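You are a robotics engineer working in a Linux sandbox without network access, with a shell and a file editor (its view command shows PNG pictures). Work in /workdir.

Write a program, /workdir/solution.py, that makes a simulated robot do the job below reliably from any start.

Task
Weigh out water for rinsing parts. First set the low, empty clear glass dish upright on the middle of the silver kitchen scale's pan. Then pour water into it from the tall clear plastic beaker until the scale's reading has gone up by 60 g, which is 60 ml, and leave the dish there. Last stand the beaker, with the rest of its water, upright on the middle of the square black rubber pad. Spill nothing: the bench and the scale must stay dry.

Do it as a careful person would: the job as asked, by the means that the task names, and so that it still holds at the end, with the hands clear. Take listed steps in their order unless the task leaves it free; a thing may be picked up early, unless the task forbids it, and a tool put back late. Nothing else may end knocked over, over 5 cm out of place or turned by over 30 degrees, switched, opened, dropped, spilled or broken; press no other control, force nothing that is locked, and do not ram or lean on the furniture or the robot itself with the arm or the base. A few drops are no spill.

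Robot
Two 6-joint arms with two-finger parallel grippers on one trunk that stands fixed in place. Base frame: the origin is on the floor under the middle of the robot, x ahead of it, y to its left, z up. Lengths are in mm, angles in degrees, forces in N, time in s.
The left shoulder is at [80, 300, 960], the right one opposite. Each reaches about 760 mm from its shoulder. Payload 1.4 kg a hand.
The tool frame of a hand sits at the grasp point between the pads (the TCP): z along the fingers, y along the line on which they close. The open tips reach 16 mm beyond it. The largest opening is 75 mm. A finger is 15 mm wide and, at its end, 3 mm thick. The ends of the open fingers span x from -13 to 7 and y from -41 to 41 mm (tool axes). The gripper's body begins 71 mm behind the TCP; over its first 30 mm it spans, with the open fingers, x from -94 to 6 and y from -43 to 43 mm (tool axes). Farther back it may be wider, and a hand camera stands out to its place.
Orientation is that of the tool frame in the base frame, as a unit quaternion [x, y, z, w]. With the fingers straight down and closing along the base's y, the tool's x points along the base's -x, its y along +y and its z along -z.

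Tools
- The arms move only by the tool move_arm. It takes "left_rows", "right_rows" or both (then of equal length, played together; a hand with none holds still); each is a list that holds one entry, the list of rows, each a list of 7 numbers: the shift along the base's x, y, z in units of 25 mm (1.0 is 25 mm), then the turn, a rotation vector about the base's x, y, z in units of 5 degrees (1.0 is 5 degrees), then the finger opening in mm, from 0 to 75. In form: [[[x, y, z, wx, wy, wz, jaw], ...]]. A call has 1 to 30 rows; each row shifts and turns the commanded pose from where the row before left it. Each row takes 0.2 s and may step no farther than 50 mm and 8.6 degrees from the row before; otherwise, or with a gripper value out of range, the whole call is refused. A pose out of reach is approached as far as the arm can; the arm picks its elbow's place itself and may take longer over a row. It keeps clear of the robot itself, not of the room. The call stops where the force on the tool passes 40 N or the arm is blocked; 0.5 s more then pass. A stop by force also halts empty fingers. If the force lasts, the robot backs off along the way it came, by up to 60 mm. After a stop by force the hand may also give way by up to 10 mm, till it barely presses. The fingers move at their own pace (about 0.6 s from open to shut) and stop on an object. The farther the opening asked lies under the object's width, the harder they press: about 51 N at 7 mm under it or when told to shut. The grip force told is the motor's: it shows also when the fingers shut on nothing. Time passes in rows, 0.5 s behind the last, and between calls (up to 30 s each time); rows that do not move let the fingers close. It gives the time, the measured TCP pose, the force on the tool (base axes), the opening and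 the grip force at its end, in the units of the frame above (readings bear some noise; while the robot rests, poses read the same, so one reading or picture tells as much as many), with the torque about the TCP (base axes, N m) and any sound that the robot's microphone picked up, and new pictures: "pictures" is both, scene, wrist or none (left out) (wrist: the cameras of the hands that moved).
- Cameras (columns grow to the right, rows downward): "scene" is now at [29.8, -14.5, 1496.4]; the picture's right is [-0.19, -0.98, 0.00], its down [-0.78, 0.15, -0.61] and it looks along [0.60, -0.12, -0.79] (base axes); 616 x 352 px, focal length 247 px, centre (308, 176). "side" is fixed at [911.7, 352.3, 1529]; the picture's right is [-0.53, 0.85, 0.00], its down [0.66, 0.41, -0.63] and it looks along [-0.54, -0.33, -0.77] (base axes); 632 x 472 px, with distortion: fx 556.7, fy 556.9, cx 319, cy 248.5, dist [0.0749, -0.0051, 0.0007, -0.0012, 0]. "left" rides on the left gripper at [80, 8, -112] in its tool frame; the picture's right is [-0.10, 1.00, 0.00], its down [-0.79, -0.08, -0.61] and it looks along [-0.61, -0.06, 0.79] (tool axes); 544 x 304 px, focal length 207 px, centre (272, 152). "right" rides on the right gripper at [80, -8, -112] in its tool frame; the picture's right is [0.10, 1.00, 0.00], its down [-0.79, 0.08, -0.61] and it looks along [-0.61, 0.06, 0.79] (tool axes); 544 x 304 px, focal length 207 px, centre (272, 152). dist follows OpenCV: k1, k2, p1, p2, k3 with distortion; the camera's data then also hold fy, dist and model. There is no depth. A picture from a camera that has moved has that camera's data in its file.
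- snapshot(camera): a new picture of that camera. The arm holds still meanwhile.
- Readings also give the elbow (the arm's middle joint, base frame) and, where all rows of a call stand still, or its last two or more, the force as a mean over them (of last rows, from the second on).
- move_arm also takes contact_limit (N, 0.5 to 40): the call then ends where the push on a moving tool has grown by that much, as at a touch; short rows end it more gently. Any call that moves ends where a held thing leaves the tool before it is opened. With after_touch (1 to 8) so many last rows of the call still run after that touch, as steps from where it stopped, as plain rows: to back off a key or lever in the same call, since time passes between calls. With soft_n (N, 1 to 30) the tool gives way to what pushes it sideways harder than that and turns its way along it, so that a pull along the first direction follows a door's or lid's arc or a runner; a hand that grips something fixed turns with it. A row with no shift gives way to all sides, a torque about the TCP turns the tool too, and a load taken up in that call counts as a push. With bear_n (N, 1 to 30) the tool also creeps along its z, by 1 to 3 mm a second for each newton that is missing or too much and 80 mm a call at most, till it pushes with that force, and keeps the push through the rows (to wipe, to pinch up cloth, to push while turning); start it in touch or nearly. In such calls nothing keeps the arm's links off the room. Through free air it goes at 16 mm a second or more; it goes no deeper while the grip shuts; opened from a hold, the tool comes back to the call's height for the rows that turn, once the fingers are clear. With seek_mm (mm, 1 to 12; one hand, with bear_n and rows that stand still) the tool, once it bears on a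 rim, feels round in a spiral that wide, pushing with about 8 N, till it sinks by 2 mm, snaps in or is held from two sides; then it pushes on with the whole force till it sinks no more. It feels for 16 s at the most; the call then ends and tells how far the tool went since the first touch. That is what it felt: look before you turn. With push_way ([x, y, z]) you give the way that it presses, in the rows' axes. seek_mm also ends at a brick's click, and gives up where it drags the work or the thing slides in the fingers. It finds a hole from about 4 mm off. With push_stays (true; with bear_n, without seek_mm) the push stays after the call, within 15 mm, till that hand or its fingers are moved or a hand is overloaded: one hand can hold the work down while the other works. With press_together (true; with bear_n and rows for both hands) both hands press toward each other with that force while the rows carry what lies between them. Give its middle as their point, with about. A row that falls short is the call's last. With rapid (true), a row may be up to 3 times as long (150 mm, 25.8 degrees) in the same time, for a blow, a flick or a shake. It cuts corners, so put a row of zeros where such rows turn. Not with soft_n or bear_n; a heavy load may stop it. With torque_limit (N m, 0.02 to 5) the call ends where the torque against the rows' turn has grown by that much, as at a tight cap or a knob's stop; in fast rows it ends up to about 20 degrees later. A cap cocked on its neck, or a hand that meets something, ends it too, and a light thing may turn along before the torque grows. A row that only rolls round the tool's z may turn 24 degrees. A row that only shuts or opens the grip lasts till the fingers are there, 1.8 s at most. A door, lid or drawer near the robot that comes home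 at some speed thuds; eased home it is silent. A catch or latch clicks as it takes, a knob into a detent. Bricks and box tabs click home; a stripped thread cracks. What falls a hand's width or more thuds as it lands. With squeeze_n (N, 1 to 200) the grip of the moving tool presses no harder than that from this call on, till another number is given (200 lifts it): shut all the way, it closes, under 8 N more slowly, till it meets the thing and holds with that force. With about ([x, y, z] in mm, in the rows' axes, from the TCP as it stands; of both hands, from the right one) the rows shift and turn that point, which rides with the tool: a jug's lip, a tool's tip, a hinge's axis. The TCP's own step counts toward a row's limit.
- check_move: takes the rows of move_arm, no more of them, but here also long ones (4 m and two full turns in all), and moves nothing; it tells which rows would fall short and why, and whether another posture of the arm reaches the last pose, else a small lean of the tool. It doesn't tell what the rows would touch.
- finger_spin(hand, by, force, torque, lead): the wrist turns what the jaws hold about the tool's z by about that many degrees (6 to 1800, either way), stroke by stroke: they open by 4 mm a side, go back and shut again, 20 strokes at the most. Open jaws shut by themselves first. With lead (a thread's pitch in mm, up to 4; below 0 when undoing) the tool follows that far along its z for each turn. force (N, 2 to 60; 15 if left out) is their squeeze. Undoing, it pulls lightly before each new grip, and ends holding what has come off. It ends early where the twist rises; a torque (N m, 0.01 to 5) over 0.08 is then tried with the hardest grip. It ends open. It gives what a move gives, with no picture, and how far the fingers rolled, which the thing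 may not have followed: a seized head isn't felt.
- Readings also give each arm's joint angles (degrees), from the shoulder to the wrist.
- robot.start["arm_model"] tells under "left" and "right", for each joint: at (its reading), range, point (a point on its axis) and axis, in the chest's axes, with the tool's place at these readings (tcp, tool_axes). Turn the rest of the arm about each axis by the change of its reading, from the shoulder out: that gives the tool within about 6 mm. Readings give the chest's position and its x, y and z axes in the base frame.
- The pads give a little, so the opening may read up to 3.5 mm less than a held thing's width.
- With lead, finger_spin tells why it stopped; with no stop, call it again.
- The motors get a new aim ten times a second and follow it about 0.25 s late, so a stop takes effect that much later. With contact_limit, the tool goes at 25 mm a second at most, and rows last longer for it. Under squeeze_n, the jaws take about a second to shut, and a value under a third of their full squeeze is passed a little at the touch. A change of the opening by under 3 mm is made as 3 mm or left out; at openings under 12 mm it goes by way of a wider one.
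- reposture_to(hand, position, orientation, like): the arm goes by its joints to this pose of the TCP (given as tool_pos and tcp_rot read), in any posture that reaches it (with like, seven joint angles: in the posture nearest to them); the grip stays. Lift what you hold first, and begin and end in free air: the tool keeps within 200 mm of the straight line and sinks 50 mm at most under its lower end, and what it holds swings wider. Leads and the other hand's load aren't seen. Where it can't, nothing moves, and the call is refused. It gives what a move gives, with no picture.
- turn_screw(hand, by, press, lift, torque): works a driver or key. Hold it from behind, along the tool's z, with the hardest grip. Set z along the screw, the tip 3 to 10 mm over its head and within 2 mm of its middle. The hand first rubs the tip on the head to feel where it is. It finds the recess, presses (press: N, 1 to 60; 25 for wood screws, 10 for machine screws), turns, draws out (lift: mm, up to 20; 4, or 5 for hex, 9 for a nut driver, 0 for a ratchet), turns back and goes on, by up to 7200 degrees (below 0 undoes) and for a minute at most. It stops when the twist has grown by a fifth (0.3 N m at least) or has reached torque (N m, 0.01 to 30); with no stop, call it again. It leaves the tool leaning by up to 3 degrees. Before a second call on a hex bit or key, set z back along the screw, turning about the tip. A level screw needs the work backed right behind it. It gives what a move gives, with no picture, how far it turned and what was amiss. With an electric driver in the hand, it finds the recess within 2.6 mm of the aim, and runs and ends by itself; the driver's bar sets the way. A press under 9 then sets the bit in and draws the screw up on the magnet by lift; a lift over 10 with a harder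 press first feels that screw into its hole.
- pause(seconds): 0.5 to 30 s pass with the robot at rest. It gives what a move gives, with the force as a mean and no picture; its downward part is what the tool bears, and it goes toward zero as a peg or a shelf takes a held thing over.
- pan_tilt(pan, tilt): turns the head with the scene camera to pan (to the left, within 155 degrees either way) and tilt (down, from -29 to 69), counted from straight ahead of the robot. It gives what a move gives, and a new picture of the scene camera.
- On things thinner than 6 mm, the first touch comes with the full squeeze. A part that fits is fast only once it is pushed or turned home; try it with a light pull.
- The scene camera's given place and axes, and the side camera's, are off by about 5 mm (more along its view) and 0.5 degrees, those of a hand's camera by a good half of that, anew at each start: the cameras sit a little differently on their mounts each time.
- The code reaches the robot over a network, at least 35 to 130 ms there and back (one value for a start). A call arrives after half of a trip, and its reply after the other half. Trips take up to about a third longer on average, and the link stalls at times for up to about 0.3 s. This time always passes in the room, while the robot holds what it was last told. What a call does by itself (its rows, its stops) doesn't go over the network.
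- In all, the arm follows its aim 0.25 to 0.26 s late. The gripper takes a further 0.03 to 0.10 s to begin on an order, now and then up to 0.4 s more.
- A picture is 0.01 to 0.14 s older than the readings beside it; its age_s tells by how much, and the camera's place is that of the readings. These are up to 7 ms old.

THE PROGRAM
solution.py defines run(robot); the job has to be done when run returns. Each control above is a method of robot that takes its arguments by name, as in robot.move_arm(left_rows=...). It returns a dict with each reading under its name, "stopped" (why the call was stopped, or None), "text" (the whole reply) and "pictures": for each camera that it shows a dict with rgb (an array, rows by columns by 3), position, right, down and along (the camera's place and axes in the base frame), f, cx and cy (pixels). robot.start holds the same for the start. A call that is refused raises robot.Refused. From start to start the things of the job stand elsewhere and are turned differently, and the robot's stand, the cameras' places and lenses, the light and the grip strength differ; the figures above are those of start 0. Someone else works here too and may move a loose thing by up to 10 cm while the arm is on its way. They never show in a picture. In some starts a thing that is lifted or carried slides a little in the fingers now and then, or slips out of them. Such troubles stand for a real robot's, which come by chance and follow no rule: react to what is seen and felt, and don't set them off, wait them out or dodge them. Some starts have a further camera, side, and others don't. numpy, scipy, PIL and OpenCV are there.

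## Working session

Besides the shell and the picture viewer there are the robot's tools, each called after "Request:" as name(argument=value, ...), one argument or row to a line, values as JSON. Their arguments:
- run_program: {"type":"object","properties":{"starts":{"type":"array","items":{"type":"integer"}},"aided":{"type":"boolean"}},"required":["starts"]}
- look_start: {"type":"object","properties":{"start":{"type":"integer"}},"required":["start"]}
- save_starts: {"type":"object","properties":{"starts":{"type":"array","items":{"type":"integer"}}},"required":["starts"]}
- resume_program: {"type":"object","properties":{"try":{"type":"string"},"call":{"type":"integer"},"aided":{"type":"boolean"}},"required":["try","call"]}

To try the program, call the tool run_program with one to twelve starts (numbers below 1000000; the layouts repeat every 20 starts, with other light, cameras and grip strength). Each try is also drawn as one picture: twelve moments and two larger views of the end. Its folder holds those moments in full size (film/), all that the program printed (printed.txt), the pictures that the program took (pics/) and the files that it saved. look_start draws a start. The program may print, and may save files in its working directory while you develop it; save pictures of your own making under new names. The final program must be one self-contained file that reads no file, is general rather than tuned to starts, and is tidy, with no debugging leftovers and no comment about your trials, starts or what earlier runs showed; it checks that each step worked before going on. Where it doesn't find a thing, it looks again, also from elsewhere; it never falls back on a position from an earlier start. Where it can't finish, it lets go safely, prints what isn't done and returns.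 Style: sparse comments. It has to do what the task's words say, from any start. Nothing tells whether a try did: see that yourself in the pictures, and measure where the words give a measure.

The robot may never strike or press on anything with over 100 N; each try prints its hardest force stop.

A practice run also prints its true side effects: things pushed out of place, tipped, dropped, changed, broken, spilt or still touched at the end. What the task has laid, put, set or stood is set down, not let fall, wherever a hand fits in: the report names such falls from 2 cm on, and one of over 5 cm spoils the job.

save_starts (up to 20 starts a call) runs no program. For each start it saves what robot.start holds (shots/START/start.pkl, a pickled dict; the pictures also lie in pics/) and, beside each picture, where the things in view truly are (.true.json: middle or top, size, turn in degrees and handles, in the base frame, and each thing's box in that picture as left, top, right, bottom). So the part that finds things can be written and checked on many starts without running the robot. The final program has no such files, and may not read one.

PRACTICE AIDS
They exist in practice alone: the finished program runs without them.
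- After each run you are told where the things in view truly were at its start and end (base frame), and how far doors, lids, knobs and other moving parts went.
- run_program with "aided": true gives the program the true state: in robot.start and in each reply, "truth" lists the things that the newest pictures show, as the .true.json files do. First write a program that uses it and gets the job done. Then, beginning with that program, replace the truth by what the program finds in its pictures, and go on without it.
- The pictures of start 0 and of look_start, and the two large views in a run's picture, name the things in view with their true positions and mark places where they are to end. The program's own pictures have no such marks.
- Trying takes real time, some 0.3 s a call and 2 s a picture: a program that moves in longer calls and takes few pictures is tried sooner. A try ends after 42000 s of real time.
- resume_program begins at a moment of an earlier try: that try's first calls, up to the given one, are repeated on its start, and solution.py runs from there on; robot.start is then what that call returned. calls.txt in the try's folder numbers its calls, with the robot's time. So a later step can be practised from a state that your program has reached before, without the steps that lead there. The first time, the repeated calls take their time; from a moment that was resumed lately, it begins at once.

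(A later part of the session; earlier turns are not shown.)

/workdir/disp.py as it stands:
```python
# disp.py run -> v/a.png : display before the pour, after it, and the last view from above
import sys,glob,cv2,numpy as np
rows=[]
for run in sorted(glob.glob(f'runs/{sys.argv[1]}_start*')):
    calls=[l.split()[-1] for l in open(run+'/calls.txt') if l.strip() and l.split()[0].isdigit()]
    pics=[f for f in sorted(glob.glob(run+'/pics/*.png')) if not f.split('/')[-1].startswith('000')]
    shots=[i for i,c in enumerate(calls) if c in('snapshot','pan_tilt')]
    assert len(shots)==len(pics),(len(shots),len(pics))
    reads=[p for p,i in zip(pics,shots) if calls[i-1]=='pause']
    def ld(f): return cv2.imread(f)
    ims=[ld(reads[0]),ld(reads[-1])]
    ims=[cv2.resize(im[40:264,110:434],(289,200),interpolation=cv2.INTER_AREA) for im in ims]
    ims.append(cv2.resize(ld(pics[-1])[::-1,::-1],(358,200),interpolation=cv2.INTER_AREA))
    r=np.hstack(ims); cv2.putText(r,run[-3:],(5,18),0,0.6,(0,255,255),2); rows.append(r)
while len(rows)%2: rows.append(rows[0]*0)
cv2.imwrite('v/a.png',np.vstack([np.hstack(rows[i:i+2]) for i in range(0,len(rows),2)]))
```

Request:
run_program(
  starts=[350,351,352,353,354,355,356,357,358,359],
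)

```text
start 350: the program ran to its end; ended at 312 s after 234 calls; force stops 0; side effects: none; picture: runs/033_start350/film.png
truly, at the start (base frame, mm): glass rinsing dish middle [678.0, -112.0, 790.0], turned 2.0 degrees; kitchen scale pan top [638.0, 80.0, 778.0], turned -90.0 degrees; plastic water beaker middle [522.0, -273.0, 808.0], turned 85.0 degrees; black rubber pad middle [510.0, -100.0, 760.0], turned 180.0 degrees; steel parts dish middle [590.0, 320.0, 781.0], turned 180.0 degrees; kitchen scale tare button middle [534.0, 25.0, 779.0], slid to -0.0 (shut 0.0, open 2.0); masking tape middle [570.0, 550.0, 772.0], turned 180.0 degrees
truly, at the end (base frame, mm): glass rinsing dish middle [638.0, 78.0, 808.0], turned 0.0 degrees; kitchen scale pan top [638.0, 80.0, 778.0], turned -90.0 degrees; plastic water beaker middle [516.0, -104.0, 809.0], turned 86.0 degrees; black rubber pad middle [510.0, -100.0, 760.0], turned 180.0 degrees; kitchen scale tare button middle [534.0, 25.0, 779.0], slid to -0.0 (shut 0.0, open 2.0); kitchen scale middle [620.0, 80.0, 769.0], turned -90.0 degrees; salmon soldering mat middle [525.0, -448.0, 761.0], turned 180.0 degrees; square processor chip middle [480.0, -525.0, 763.0], turned -172.0 degrees; blue repaired board middle [550.0, -510.0, 764.0], turned -168.0 degrees; cut shield lid middle [590.0, -500.0, 763.0], turned -103.0 degrees; red precision screwdriver middle [697.0, -475.0, 819.0], turned 180.0 degrees; blue precision screwdriver middle [697.0, -503.0, 819.0], turned 180.0 degrees; yellow precision screwdriver middle [697.0, -531.0, 819.0], turned 180.0 degrees; steel parts dish middle [590.0, 320.0, 781.0], turned 180.0 degrees; yellow oil bottle cap middle [584.0,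 -668.0, 828.0], turned 180.0 degrees; blue soldering iron middle [805.0, -2.0, 794.0], turned 180.0 degrees
truly, parts that move: kitchen scale tare button slides from 0 (shut) to 2 (open) mm: -0 at the start, -0 to -0 on the way, -0 at the end; top bench drawer slides from 0 (shut) to 340 (open) mm: 0 at the start, 0 to 0 on the way, 0 at the end; soldering heat knob turns from 0 (shut) to 90 (open) degrees: 0 at the start, 0 to 0 on the way, 0 at the end; desk fan speed dial turns from 0 (shut) to 120 (open) degrees: 0 at the start, 0 to 0 on the way, 0 at the end; middle bench drawer slides from 0 (shut) to 340 (open) mm: 0 at the start, 0 to 0 on the way, 0 at the end; desk fan vanes turns from 0 (shut) to 180 (open) degrees: -0 at the start, -0 to -0 on the way, -0 at the end; shallow bench drawer slides from 0 (shut) to 340 (open) mm: 0 at the start, 0 to 0 on the way, 0 at the end
Looking again, since the right arm stopped: stopped in row 4 (right hand): the held thing left the tool; the commanded pose is now the measured one.
Done: the reading went up by 59 g.

start 351: the program ran to its end; ended at 253 s after 189 calls; force stops 0; side effects: none; picture: runs/033_start351/film.png
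truly, at the start (base frame, mm): glass rinsing dish middle [601.0, -27.0, 790.0], turned -99.0 degrees; kitchen scale pan top [588.0, 130.0, 778.0], turned -90.0 degrees; plastic water beaker middle [467.0, -215.0, 808.0], turned 66.0 degrees; black rubber pad middle [447.0, -66.0, 760.0], turned 100.0 degrees; steel parts dish middle [540.0, 370.0, 781.0], turned 180.0 degrees; kitchen scale tare button middle [484.0, 75.0, 779.0], slid to -0.0 (shut 0.0, open 2.0); kitchen scale middle [570.0, 130.0, 769.0], turned -90.0 degrees
truly, at the end (base frame, mm): glass rinsing dish middle [588.0, 129.0, 808.0], turned -92.0 degrees; kitchen scale pan top [588.0, 130.0, 778.0], turned -90.0 degrees; plastic water beaker middle [447.0, -64.0, 809.0], turned 67.0 degrees; black rubber pad middle [447.0, -66.0, 760.0], turned 100.0 degrees; kitchen scale tare button middle [484.0, 75.0, 779.0], slid to -0.0 (shut 0.0, open 2.0); kitchen scale middle [570.0, 130.0, 769.0], turned -90.0 degrees; salmon soldering mat middle [475.0, -398.0, 761.0], turned -180.0 degrees; blue repaired board middle [500.0, -460.0, 764.0], turned -168.0 degrees; red precision screwdriver middle [647.0, -424.0, 819.0], turned 180.0 degrees; yellow oil bottle cap middle [535.0, -618.0, 828.0], turned -180.0 degrees; blue precision screwdriver middle [647.0, -452.0, 819.0], turned 180.0 degrees; yellow precision screwdriver middle [647.0, -480.0, 819.0], turned 180.0 degrees; yellow oil bottle middle [535.0, -618.0, 786.0], turned -180.0 degrees; black driver stand middle [645.0, -450.0, 781.0], turned 180.0 degrees; blue soldering iron middle [755.0, 48.0, 794.0], turned 180.0 degrees; glue bottle cap middle [632.0, -594.0, 824.0], turned 180.0 degrees
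truly, parts that move: kitchen scale tare button slides from 0 (shut) to 2 (open) mm: -0 at the start, -0 to -0 on the way, -0 at the end; shallow bench drawer slides from 0 (shut) to 340 (open) mm: 0 at the start, 0 to 0 on the way, 0 at the end; soldering heat knob turns from 0 (shut) to 90 (open) degrees: 0 at the start, 0 to 0 on the way, 0 at the end; top bench drawer slides from 0 (shut) to 340 (open) mm: 0 at the start, 0 to 0 on the way, 0 at the end; desk fan speed dial turns from 0 (shut) to 120 (open) degrees: 0 at the start, 0 to 0 on the way, 0 at the end; desk fan vanes turns from 0 (shut) to 180 (open) degrees: -0 at the start, -0 to -0 on the way, -0 at the end; middle bench drawer slides from 0 (shut) to 340 (open) mm: 0 at the start, 0 to 0 on the way, 0 at the end
Done: the reading went up by 61 g.

start 352: the program ran to its end; ended at 302 s after 230 calls; force stops 0; side effects: none; picture: runs/033_start352/film.png
truly, at the start (base frame, mm): glass rinsing dish middle [687.0, -27.0, 790.0], turned 2.0 degrees; kitchen scale pan top [638.0, 180.0, 778.0], turned -90.0 degrees; plastic water beaker middle [494.0, -174.0, 808.0], turned 64.0 degrees; black rubber pad middle [514.0, -17.0, 760.0], turned 85.0 degrees; kitchen scale tare button middle [534.0, 125.0, 779.0], slid to -0.0 (shut 0.0, open 2.0)
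truly, at the end (base frame, mm): glass rinsing dish middle [635.0, 181.0, 808.0], turned -40.0 degrees; kitchen scale pan top [638.0, 180.0, 778.0], turned -90.0 degrees; plastic water beaker middle [514.0, -18.0, 809.0], turned 68.0 degrees; black rubber pad middle [514.0, -16.0, 760.0], turned 85.0 degrees; kitchen scale tare button middle [534.0, 125.0, 779.0], slid to -0.0 (shut 0.0, open 2.0); kitchen scale middle [620.0, 180.0, 769.0], turned -90.0 degrees; square processor chip middle [480.0, -425.0, 763.0], turned -172.0 degrees; salmon soldering mat middle [525.0, -348.0, 761.0], turned -180.0 degrees; blue repaired board middle [550.0, -410.0, 764.0], turned -168.0 degrees; yellow oil bottle cap middle [585.0, -568.0, 828.0], turned -180.0 degrees; yellow oil bottle middle [585.0, -568.0, 786.0], turned -180.0 degrees; amber flux bottle cap middle [599.0, -618.0, 820.0], turned -180.0 degrees; black computer mouse middle [423.0, -674.0, 777.0], turned 158.0 degrees; blue precision screwdriver middle [697.0, -402.0, 819.0], turned 180.0 degrees; yellow precision screwdriver middle [697.0, -430.0, 819.0], turned 180.0 degrees; red precision screwdriver middle [697.0, -374.0, 819.0], turned 180.0 degrees
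truly, parts that move: kitchen scale tare button slides from 0 (shut) to 2 (open) mm: -0 at the start, -0 to -0 on the way, -0 at the end; left mouse button slides from 0 (shut) to 1 (open) mm: -0 at the start, -0 to -0 on the way, -0 at the end; shallow bench drawer slides from 0 (shut) to 340 (open) mm: 0 at the start, 0 to 0 on the way, 0 at the end; soldering heat knob turns from 0 (shut) to 90 (open) degrees: 0 at the start, 0 to 0 on the way, 0 at the end; top bench drawer slides from 0 (shut) to 340 (open) mm: 0 at the start, 0 to 0 on the way, 0 at the end; desk fan speed dial turns from 0 (shut) to 120 (open) degrees: 0 at the start, 0 to 0 on the way, 0 at the end; desk fan vanes turns from 0 (shut) to 180 (open) degrees: -0 at the start, -0 to -0 on the way, -0 at the end; middle bench drawer slides from 0 (shut) to 340 (open) mm: 0 at the start, 0 to 0 on the way, 0 at the end
Done: the reading went up by 60 g.

start 353: the program ran to its end; ended at 295 s after 215 calls; force stops 0; side effects: none; picture: runs/033_start353/film.png
truly, at the start (base frame, mm): glass rinsing dish middle [681.0, -126.0, 790.0], turned -89.0 degrees; kitchen scale pan top [638.0, 80.0, 778.0], turned -90.0 degrees; plastic water beaker middle [571.0, -247.0, 808.0], turned -106.0 degrees; black rubber pad middle [510.0, -100.0, 760.0], turned 180.0 degrees; steel parts dish middle [590.0, 320.0, 781.0], turned 180.0 degrees; salmon soldering mat middle [525.0, -448.0, 761.0], turned 180.0 degrees; black memory chip middle [502.0, -504.0, 763.0], turned -149.0 degrees; square processor chip middle [480.0, -525.0, 763.0], turned -172.0 degrees; kitchen scale tare button middle [534.0, 25.0, 779.0], slid to -0.0 (shut 0.0, open 2.0); masking tape middle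 [570.0, 550.0, 772.0], turned 180.0 degrees; blue repaired board middle [550.0, -510.0, 764.0], turned -168.0 degrees
truly, at the end (base frame, mm): glass rinsing dish middle [636.0, 77.0, 808.0], turned -68.0 degrees; kitchen scale pan top [638.0, 80.0, 778.0], turned -90.0 degrees; plastic water beaker middle [509.0, -97.0, 809.0], turned -63.0 degrees; black rubber pad middle [510.0, -100.0, 760.0], turned 180.0 degrees; kitchen scale tare button middle [534.0, 25.0, 779.0], slid to -0.0 (shut 0.0, open 2.0); kitchen scale middle [620.0, 80.0, 769.0], turned -90.0 degrees; salmon soldering mat middle [525.0, -448.0, 761.0], turned 180.0 degrees; black memory chip middle [502.0, -504.0, 763.0], turned -149.0 degrees; square processor chip middle [480.0, -525.0, 763.0], turned -172.0 degrees; blue repaired board middle [550.0, -510.0, 764.0], turned -168.0 degrees; cut shield lid middle [590.0, -500.0, 763.0], turned -103.0 degrees; red precision screwdriver middle [697.0, -475.0, 819.0], turned 180.0 degrees; blue precision screwdriver middle [697.0, -503.0, 819.0], turned 180.0 degrees; steel parts dish middle [590.0, 320.0, 781.0], turned 180.0 degrees; blue soldering iron middle [805.0, -2.0, 794.0], turned 180.0 degrees; top bench drawer middle [629.0, 121.0, 646.0], slid to 0.0 (shut 0.0, open 340.0)
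truly, parts that move: kitchen scale tare button slides from 0 (shut) to 2 (open) mm: -0 at the start, -0 to -0 on the way, -0 at the end; top bench drawer slides from 0 (shut) to 340 (open) mm: 0 at the start, 0 to 0 on the way, 0 at the end; soldering heat knob turns from 0 (shut) to 90 (open) degrees: 0 at the start, 0 to 0 on the way, 0 at the end; curing start key slides from 0 (shut) to 2 (open) mm: -0 at the start, -0 to -0 on the way, -0 at the end; desk fan speed dial turns from 0 (shut) to 120 (open) degrees: 0 at the start, 0 to 0 on the way, 0 at the end; middle bench drawer slides from 0 (shut) to 340 (open) mm: 0 at the start, 0 to 0 on the way, 0 at the end; desk fan vanes turns from 0 (shut) to 180 (open) degrees: -0 at the start, -0 to -0 on the way, -0 at the end; shallow bench drawer slides from 0 (shut) to 340 (open) mm: 0 at the start, 0 to 0 on the way, 0 at the end
Done: the reading went up by 61 g.

start 354: the program ran to its end; ended at 346 s after 240 calls; force stops 0; side effects: none; picture: runs/033_start354/film.png
truly, at the start (base frame, mm): glass rinsing dish middle [582.0, -40.0, 790.0], turned 91.0 degrees; kitchen scale pan top [588.0, 180.0, 778.0], turned -90.0 degrees; plastic water beaker middle [507.0, -171.0, 808.0], turned 59.0 degrees; black rubber pad middle [447.0, -5.0, 760.0], turned -98.0 degrees; kitchen scale tare button middle [484.0, 125.0, 779.0], slid to -0.0 (shut 0.0, open 2.0); kitchen scale middle [570.0, 180.0, 769.0], turned -90.0 degrees; salmon soldering mat middle [475.0, -348.0, 761.0], turned -180.0 degrees; square processor chip middle [430.0, -425.0, 763.0], turned -172.0 degrees
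truly, at the end (base frame, mm): glass rinsing dish middle [586.0, 184.0, 808.0], turned 96.0 degrees; kitchen scale pan top [588.0, 180.0, 778.0], turned -90.0 degrees; plastic water beaker middle [449.0, -8.0, 809.0], turned 45.0 degrees; black rubber pad middle [447.0, -5.0, 760.0], turned -98.0 degrees; kitchen scale tare button middle [484.0, 125.0, 779.0], slid to -0.0 (shut 0.0, open 2.0); kitchen scale middle [570.0, 180.0, 769.0], turned -90.0 degrees; blue repaired board middle [500.0, -410.0, 764.0], turned -168.0 degrees; salmon soldering mat middle [475.0, -348.0, 761.0], turned -180.0 degrees; yellow oil bottle cap middle [535.0, -568.0, 828.0], turned -180.0 degrees; blue precision screwdriver middle [647.0, -402.0, 819.0], turned 180.0 degrees; yellow oil bottle middle [535.0, -568.0, 786.0], turned -180.0 degrees; yellow precision screwdriver middle [647.0, -430.0, 819.0], turned 180.0 degrees; red precision screwdriver middle [647.0, -374.0, 819.0], turned 180.0 degrees; glue bottle cap middle [632.0, -544.0, 824.0], turned 180.0 degrees; rosin bottle cap middle [600.0, -598.0, 829.0], turned -180.0 degrees; white flux paste tub middle [574.0, -551.0, 769.0], turned 152.0 degrees
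truly, parts that move: kitchen scale tare button slides from 0 (shut) to 2 (open) mm: -0 at the start, -0 to -0 on the way, -0 at the end; top bench drawer slides from 0 (shut) to 340 (open) mm: 0 at the start, 0 to 0 on the way, 0 at the end; desk fan vanes turns from 0 (shut) to 180 (open) degrees: -0 at the start, -0 to -0 on the way, -0 at the end; shallow bench drawer slides from 0 (shut) to 340 (open) mm: 0 at the start, 0 to 0 on the way, 0 at the end; soldering heat knob turns from 0 (shut) to 90 (open) degrees: 0 at the start, 0 to 0 on the way, 0 at the end; desk fan speed dial turns from 0 (shut) to 120 (open) degrees: 0 at the start, 0 to 0 on the way, 0 at the end; left mouse button slides from 0 (shut) to 1 (open) mm: -0 at the start, -0 to -0 on the way, -0 at the end; middle bench drawer slides from 0 (shut) to 340 (open) mm: 0 at the start, 0 to 0 on the way, 0 at the end
Looking again, since the left arm stopped: stopped in row 5 (left hand): the held thing left the tool; the commanded pose is now the measured one.
Done: the reading went up by 59 g.

start 355: the program ran to its end; ended at 259 s after 188 calls; force stops 0; side effects: none; picture: runs/033_start355/film.png
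truly, at the start (base frame, mm): glass rinsing dish middle [673.0, -46.0, 790.0], turned -68.0 degrees; kitchen scale pan top [638.0, 130.0, 778.0], turned -90.0 degrees; plastic water beaker middle [536.0, -179.0, 808.0], turned -106.0 degrees; black rubber pad middle [510.0, -50.0, 760.0], turned -180.0 degrees; kitchen scale tare button middle [534.0, 75.0, 779.0], slid to -0.0 (shut 0.0, open 2.0)
truly, at the end (base frame, mm): glass rinsing dish middle [635.0, 131.0, 808.0], turned -89.0 degrees; kitchen scale pan top [638.0, 130.0, 778.0], turned -90.0 degrees; plastic water beaker middle [506.0, -48.0, 809.0], turned -98.0 degrees; black rubber pad middle [510.0, -50.0, 760.0], turned 180.0 degrees; kitchen scale tare button middle [534.0, 75.0, 779.0], slid to -0.0 (shut 0.0, open 2.0); kitchen scale middle [620.0, 130.0, 769.0], turned -90.0 degrees; tiny power chip middle [468.0, -450.0, 763.0], turned -126.0 degrees; black memory chip middle [502.0, -454.0, 763.0], turned -149.0 degrees; salmon soldering mat middle [525.0, -398.0, 761.0], turned -180.0 degrees; blue repaired board middle [550.0, -460.0, 764.0], turned -168.0 degrees; yellow oil bottle cap middle [585.0, -618.0, 828.0], turned -180.0 degrees; red precision screwdriver middle [697.0, -424.0, 819.0], turned 180.0 degrees; blue precision screwdriver middle [697.0, -452.0, 819.0], turned 180.0 degrees; yellow precision screwdriver middle [697.0, -480.0, 819.0], turned 180.0 degrees; yellow oil bottle middle [585.0, -618.0, 786.0], turned -180.0 degrees; blue soldering iron middle [805.0, 48.0, 794.0], turned 180.0 degrees
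truly, parts that move: kitchen scale tare button slides from 0 (shut) to 2 (open) mm: -0 at the start, -0 to -0 on the way, -0 at the end; soldering heat knob turns from 0 (shut) to 90 (open) degrees: 0 at the start, 0 to 0 on the way, 0 at the end; top bench drawer slides from 0 (shut) to 340 (open) mm: 0 at the start, 0 to 0 on the way, 0 at the end; desk fan speed dial turns from 0 (shut) to 120 (open) degrees: 0 at the start, 0 to 0 on the way, 0 at the end; desk fan vanes turns from 0 (shut) to 180 (open) degrees: -0 at the start, -0 to -0 on the way, -0 at the end; shallow bench drawer slides from 0 (shut) to 340 (open) mm: 0 at the start, 0 to 0 on the way, 0 at the end; middle bench drawer slides from 0 (shut) to 340 (open) mm: 0 at the start, 0 to 0 on the way, 0 at the end
Done: the reading went up by 61 g.

start 356: the program ran to its end; ended at 248 s after 188 calls; force stops 0; side effects: none; picture: runs/033_start356/film.png
truly, at the start (base frame, mm): glass rinsing dish middle [648.0, -158.0, 790.0], turned 7.0 degrees; kitchen scale pan top [638.0, 130.0, 778.0], turned -90.0 degrees; plastic water beaker middle [496.0, -189.0, 808.0], turned 28.0 degrees; black rubber pad middle [508.0, -62.0, 760.0], turned 3.0 degrees; salmon soldering mat middle [525.0, -398.0, 761.0], turned 180.0 degrees; kitchen scale tare button middle [534.0, 75.0, 779.0], slid to -0.0 (shut 0.0, open 2.0); square processor chip middle [480.0, -475.0, 763.0], turned -172.0 degrees; blue repaired board middle [550.0, -460.0, 764.0], turned -168.0 degrees; cut shield lid middle [590.0, -450.0, 763.0], turned -103.0 degrees; kitchen scale middle [620.0, 130.0, 769.0], turned -90.0 degrees
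truly, at the end (base frame, mm): glass rinsing dish middle [644.0, 131.0, 808.0], turned 74.0 degrees; kitchen scale pan top [638.0, 130.0, 778.0], turned -90.0 degrees; plastic water beaker middle [506.0, -59.0, 809.0], turned 38.0 degrees; black rubber pad middle [508.0, -62.0, 760.0], turned 3.0 degrees; kitchen scale tare button middle [534.0, 75.0, 779.0], slid to -0.0 (shut 0.0, open 2.0); kitchen scale middle [620.0, 130.0, 769.0], turned -90.0 degrees; square processor chip middle [480.0, -475.0, 763.0], turned -172.0 degrees; salmon soldering mat middle [525.0, -398.0, 761.0], turned 180.0 degrees; blue repaired board middle [550.0, -460.0, 764.0], turned -168.0 degrees; cut shield lid middle [590.0, -450.0, 763.0], turned -103.0 degrees; yellow oil bottle cap middle [584.0, -618.0, 828.0], turned 180.0 degrees; red precision screwdriver middle [697.0, -425.0, 819.0], turned 180.0 degrees; blue precision screwdriver middle [697.0, -453.0, 819.0], turned 180.0 degrees; yellow precision screwdriver middle [697.0, -481.0, 819.0], turned 180.0 degrees; yellow oil bottle middle [584.0, -618.0, 786.0], turned 180.0 degrees; small shield plate middle [549.0, -624.0, 760.0], turned 180.0 degrees
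truly, parts that move: kitchen scale tare button slides from 0 (shut) to 2 (open) mm: -0 at the start, -0 to -0 on the way, -0 at the end; soldering heat knob turns from 0 (shut) to 90 (open) degrees: 0 at the start, 0 to 0 on the way, 0 at the end; curing start key slides from 0 (shut) to 2 (open) mm: -0 at the start, -0 to -0 on the way, -0 at the end; top bench drawer slides from 0 (shut) to 340 (open) mm: 0 at the start, 0 to 0 on the way, 0 at the end; desk fan speed dial turns from 0 (shut) to 120 (open) degrees: 0 at the start, 0 to 0 on the way, 0 at the end; middle bench drawer slides from 0 (shut) to 340 (open) mm: 0 at the start, 0 to 0 on the way, 0 at the end; desk fan vanes turns from 0 (shut) to 180 (open) degrees: -0 at the start, -0 to -0 on the way, -0 at the end; shallow bench drawer slides from 0 (shut) to 340 (open) mm: 0 at the start, 0 to 0 on the way, 0 at the end
Done: the reading went up by 60 g.

start 357: the program ran to its end; ended at 424 s after 295 calls; force stops 0; side effects: none; picture: runs/033_start357/film.png
truly, at the start (base frame, mm): glass rinsing dish middle [698.0, -57.0, 790.0], turned 80.0 degrees; kitchen scale pan top [688.0, 130.0, 778.0], turned -90.0 degrees; plastic water beaker middle [514.0, -230.0, 808.0], turned -20.0 degrees; black rubber pad middle [560.0, -50.0, 760.0], turned 180.0 degrees; kitchen scale tare button middle [584.0, 75.0, 779.0], slid to -0.0 (shut 0.0, open 2.0)
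truly, at the end (base frame, mm): glass rinsing dish middle [688.0, 134.0, 808.0], turned 90.0 degrees; kitchen scale pan top [688.0, 130.0, 778.0], turned -90.0 degrees; plastic water beaker middle [557.0, -47.0, 809.0], turned -10.0 degrees; black rubber pad middle [560.0, -50.0, 760.0], turned 180.0 degrees; kitchen scale tare button middle [584.0, 75.0, 779.0], slid to -0.0 (shut 0.0, open 2.0); kitchen scale middle [670.0, 130.0, 769.0], turned -90.0 degrees; salmon soldering mat middle [575.0, -398.0, 761.0], turned 180.0 degrees; blue repaired board middle [600.0, -460.0, 764.0], turned -168.0 degrees; yellow oil bottle cap middle [634.0, -618.0, 828.0], turned 180.0 degrees; steel parts dish middle [640.0, 370.0, 781.0], turned 180.0 degrees; top bench drawer middle [679.0, 171.0, 646.0], slid to 0.0 (shut 0.0, open 340.0); blue soldering iron middle [855.0, 48.0, 794.0], turned 180.0 degrees; yellow oil bottle middle [634.0, -618.0, 786.0], turned 180.0 degrees; red precision screwdriver middle [747.0, -425.0, 819.0], turned 180.0 degrees; left mouse button middle [501.0, -721.0, 781.0], slid to -0.0 (shut 0.0, open 1.0); black computer mouse middle [473.0, -724.0, 777.0], turned 158.0 degrees
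truly, parts that move: kitchen scale tare button slides from 0 (shut) to 2 (open) mm: -0 at the start, -0 to -0 on the way, -0 at the end; top bench drawer slides from 0 (shut) to 340 (open) mm: 0 at the start, 0 to 0 on the way, 0 at the end; left mouse button slides from 0 (shut) to 1 (open) mm: -0 at the start, -0 to -0 on the way, -0 at the end; shallow bench drawer slides from 0 (shut) to 340 (open) mm: 0 at the start, 0 to 0 on the way, 0 at the end; soldering heat knob turns from 0 (shut) to 90 (open) degrees: 0 at the start, 0 to 0 on the way, 0 at the end; desk fan speed dial turns from 0 (shut) to 120 (open) degrees: 0 at the start, 0 to 0 on the way, 0 at the end; middle bench drawer slides from 0 (shut) to 340 (open) mm: 0 at the start, 0 to 0 on the way, 0 at the end; desk fan vanes turns from 0 (shut) to 180 (open) degrees: -0 at the start, -0 to -0 on the way, -0 at the end
Looking again, since the right arm stopped: stopped in row 5 (right hand): the held thing left the tool; the commanded pose is now the measured one.
Looking again, since the left arm stopped: stopped in row 6 (left hand): the held thing left the tool; the commanded pose is now the measured one.
Done: the reading went up by 60 g.

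start 358: the program ran to its end; ended at 244 s after 188 calls; force stops 0; side effects: none; picture: runs/033_start358/film.png
truly, at the start (base frame, mm): glass rinsing dish middle [598.0, -22.0, 790.0], turned -90.0 degrees; kitchen scale pan top [588.0, 130.0, 778.0], turned -90.0 degrees; plastic water beaker middle [462.0, -215.0, 808.0], turned -165.0 degrees; black rubber pad middle [460.0, -50.0, 760.0], turned 180.0 degrees; steel parts dish middle [540.0, 370.0, 781.0], turned 180.0 degrees; kitchen scale tare button middle [484.0, 75.0, 779.0], slid to -0.0 (shut 0.0, open 2.0); kitchen scale middle [570.0, 130.0, 769.0], turned -90.0 degrees; top bench drawer middle [579.0, 171.0, 646.0], slid to 0.0 (shut 0.0, open 340.0); masking tape middle [520.0, 600.0, 772.0], turned 180.0 degrees; salmon soldering mat middle [475.0, -398.0, 761.0], turned 180.0 degrees; desk fan speed dial middle [815.0, 300.0, 807.0], turned to 0.0 degrees (shut 0.0, open 120.0); black memory chip middle [452.0, -454.0, 763.0], turned -149.0 degrees; square processor chip middle [430.0, -475.0, 763.0], turned -172.0 degrees
truly, at the end (base frame, mm): glass rinsing dish middle [588.0, 130.0, 808.0], turned -80.0 degrees; kitchen scale pan top [588.0, 130.0, 778.0], turned -90.0 degrees; plastic water beaker middle [462.0, -48.0, 809.0], turned -161.0 degrees; black rubber pad middle [460.0, -50.0, 760.0], turned 180.0 degrees; kitchen scale tare button middle [484.0, 75.0, 779.0], slid to -0.0 (shut 0.0, open 2.0); kitchen scale middle [570.0, 130.0, 769.0], turned -90.0 degrees; salmon soldering mat middle [475.0, -398.0, 761.0], turned 180.0 degrees; blue repaired board middle [500.0, -460.0, 764.0], turned -168.0 degrees; red precision screwdriver middle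 [647.0, -425.0, 819.0], turned 180.0 degrees; blue precision screwdriver middle [647.0, -453.0, 819.0], turned 180.0 degrees; yellow precision screwdriver middle [647.0, -481.0, 819.0], turned 180.0 degrees; yellow oil bottle middle [534.0, -618.0, 786.0], turned 180.0 degrees; blue soldering iron middle [755.0, 48.0, 794.0], turned 180.0 degrees; black driver stand middle [645.0, -450.0, 781.0], turned 180.0 degrees; glue bottle cap middle [631.0, -595.0, 824.0], turned 180.0 degrees; white flux paste tub middle [574.0, -602.0, 769.0], turned 152.0 degrees
truly, parts that move: kitchen scale tare button slides from 0 (shut) to 2 (open) mm: -0 at the start, -0 to -0 on the way, -0 at the end; top bench drawer slides from 0 (shut) to 340 (open) mm: 0 at the start, 0 to 0 on the way, 0 at the end; desk fan speed dial turns from 0 (shut) to 120 (open) degrees: 0 at the start, 0 to 0 on the way, 0 at the end; shallow bench drawer slides from 0 (shut) to 340 (open) mm: 0 at the start, 0 to 0 on the way, 0 at the end; soldering heat knob turns from 0 (shut) to 90 (open) degrees: 0 at the start, 0 to 0 on the way, 0 at the end; left mouse button slides from 0 (shut) to 1 (open) mm: -0 at the start, -0 to -0 on the way, -0 at the end; desk fan vanes turns from 0 (shut) to 180 (open) degrees: -0 at the start, -0 to -0 on the way, -0 at the end; middle bench drawer slides from 0 (shut) to 340 (open) mm: 0 at the start, 0 to 0 on the way, 0 at the end
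Done: the reading went up by 61 g.

start 359: the program ran to its end; ended at 266 s after 198 calls; force stops 0; side effects: none; picture: runs/033_start359/film.png
truly, at the start (base frame, mm): glass rinsing dish middle [635.0, -29.0, 790.0], turned 64.0 degrees; kitchen scale pan top [588.0, 130.0, 778.0], turned -90.0 degrees; plastic water beaker middle [475.0, -176.0, 808.0], turned -8.0 degrees; black rubber pad middle [460.0, -50.0, 760.0], turned 180.0 degrees; steel parts dish middle [540.0, 370.0, 781.0], turned 180.0 degrees; kitchen scale tare button middle [484.0, 75.0, 779.0], slid to -0.0 (shut 0.0, open 2.0); salmon soldering mat middle [475.0, -398.0, 761.0], turned 180.0 degrees; kitchen scale middle [570.0, 130.0, 769.0], turned -90.0 degrees; black memory chip middle [452.0, -454.0, 763.0], turned -149.0 degrees; square processor chip middle [430.0, -475.0, 763.0], turned -172.0 degrees; blue repaired board middle [500.0, -460.0, 764.0], turned -168.0 degrees
truly, at the end (base frame, mm): glass rinsing dish middle [593.0, 129.0, 808.0], turned 90.0 degrees; kitchen scale pan top [588.0, 130.0, 778.0], turned -90.0 degrees; plastic water beaker middle [458.0, -46.0, 809.0], turned -9.0 degrees; black rubber pad middle [460.0, -50.0, 760.0], turned 180.0 degrees; kitchen scale tare button middle [484.0, 75.0, 779.0], slid to -0.0 (shut 0.0, open 2.0); kitchen scale middle [570.0, 130.0, 769.0], turned -90.0 degrees; black memory chip middle [452.0, -454.0, 763.0], turned -149.0 degrees; salmon soldering mat middle [475.0, -398.0, 761.0], turned 180.0 degrees; square processor chip middle [430.0, -475.0, 763.0], turned -172.0 degrees; blue repaired board middle [500.0, -460.0, 764.0], turned -168.0 degrees; cut shield lid middle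 [540.0, -450.0, 763.0], turned -103.0 degrees; red precision screwdriver middle [647.0, -425.0, 819.0], turned 180.0 degrees; blue precision screwdriver middle [647.0, -453.0, 819.0], turned 180.0 degrees; yellow precision screwdriver middle [647.0, -481.0, 819.0], turned 180.0 degrees; yellow oil bottle cap middle [534.0, -618.0, 828.0], turned 180.0 degrees; yellow oil bottle middle [534.0, -618.0, 786.0], turned 180.0 degrees
truly, parts that move: kitchen scale tare button slides from 0 (shut) to 2 (open) mm: -0 at the start, -0 to -0 on the way, -0 at the end; soldering heat knob turns from 0 (shut) to 90 (open) degrees: 0 at the start, 0 to 0 on the way, 0 at the end; top bench drawer slides from 0 (shut) to 340 (open) mm: 0 at the start, 0 to 0 on the way, 0 at the end; shallow bench drawer slides from 0 (shut) to 340 (open) mm: 0 at the start, 0 to 0 on the way, 0 at the end; desk fan speed dial turns from 0 (shut) to 120 (open) degrees: 0 at the start, 0 to 0 on the way, 0 at the end; desk fan vanes turns from 0 (shut) to 180 (open) degrees: -0 at the start, -0 to -0 on the way, -0 at the end; middle bench drawer slides from 0 (shut) to 340 (open) mm: 0 at the start, 0 to 0 on the way, 0 at the end
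Done: the reading went up by 62 g.
```

```bash
cd /workdir && python3 disp.py 033 && python3 -c "
import cv2; a=cv2.imread('v/a.png'); cv2.imwrite('v/b.png',cv2.resize(a,None,fx=.75,fy=.75,interpolation=cv2.INTER_AREA))"
cat > slips.py <<'P'
# slips.py run -> v/a.png : the last hand picture before each new overview, and that overview
import sys,glob,cv2,numpy as np
ims=[]
for run in sorted(glob.glob(f'runs/{sys.argv[1]}_start*')):
    pics=[f for f in sorted(glob.glob(run+'/pics/*.png')) if not f.split('/')[-1].startswith('000')]
    for i in [i for i,f in enumerate(pics) if 'scene' in f and 'scene' not in pics[i-1]][1:]:
        a=cv2.resize(cv2.imread(pics[i-1])[::-1,::-1],(394,220),interpolation=cv2.INTER_AREA)
        b=cv2.resize(cv2.imread(pics[i])[110:220,200:420],(440,220),interpolation=cv2.INTER_CUBIC)
        r=np.hstack([a,b]); cv2.putText(r,run[-3:]+' '+pics[i-1].split('/')[-1][:-4],(5,18),0,0.6,(0,255,255),2); ims.append(r)
while len(ims)%2: ims.append(ims[0]*0)
cv2.imwrite('v/a.png',np.vstack([np.hstack(ims[i:i+2]) for i in range(0,len(ims),2)]))
P
python3 slips.py 033
```

```text
(no output)
```

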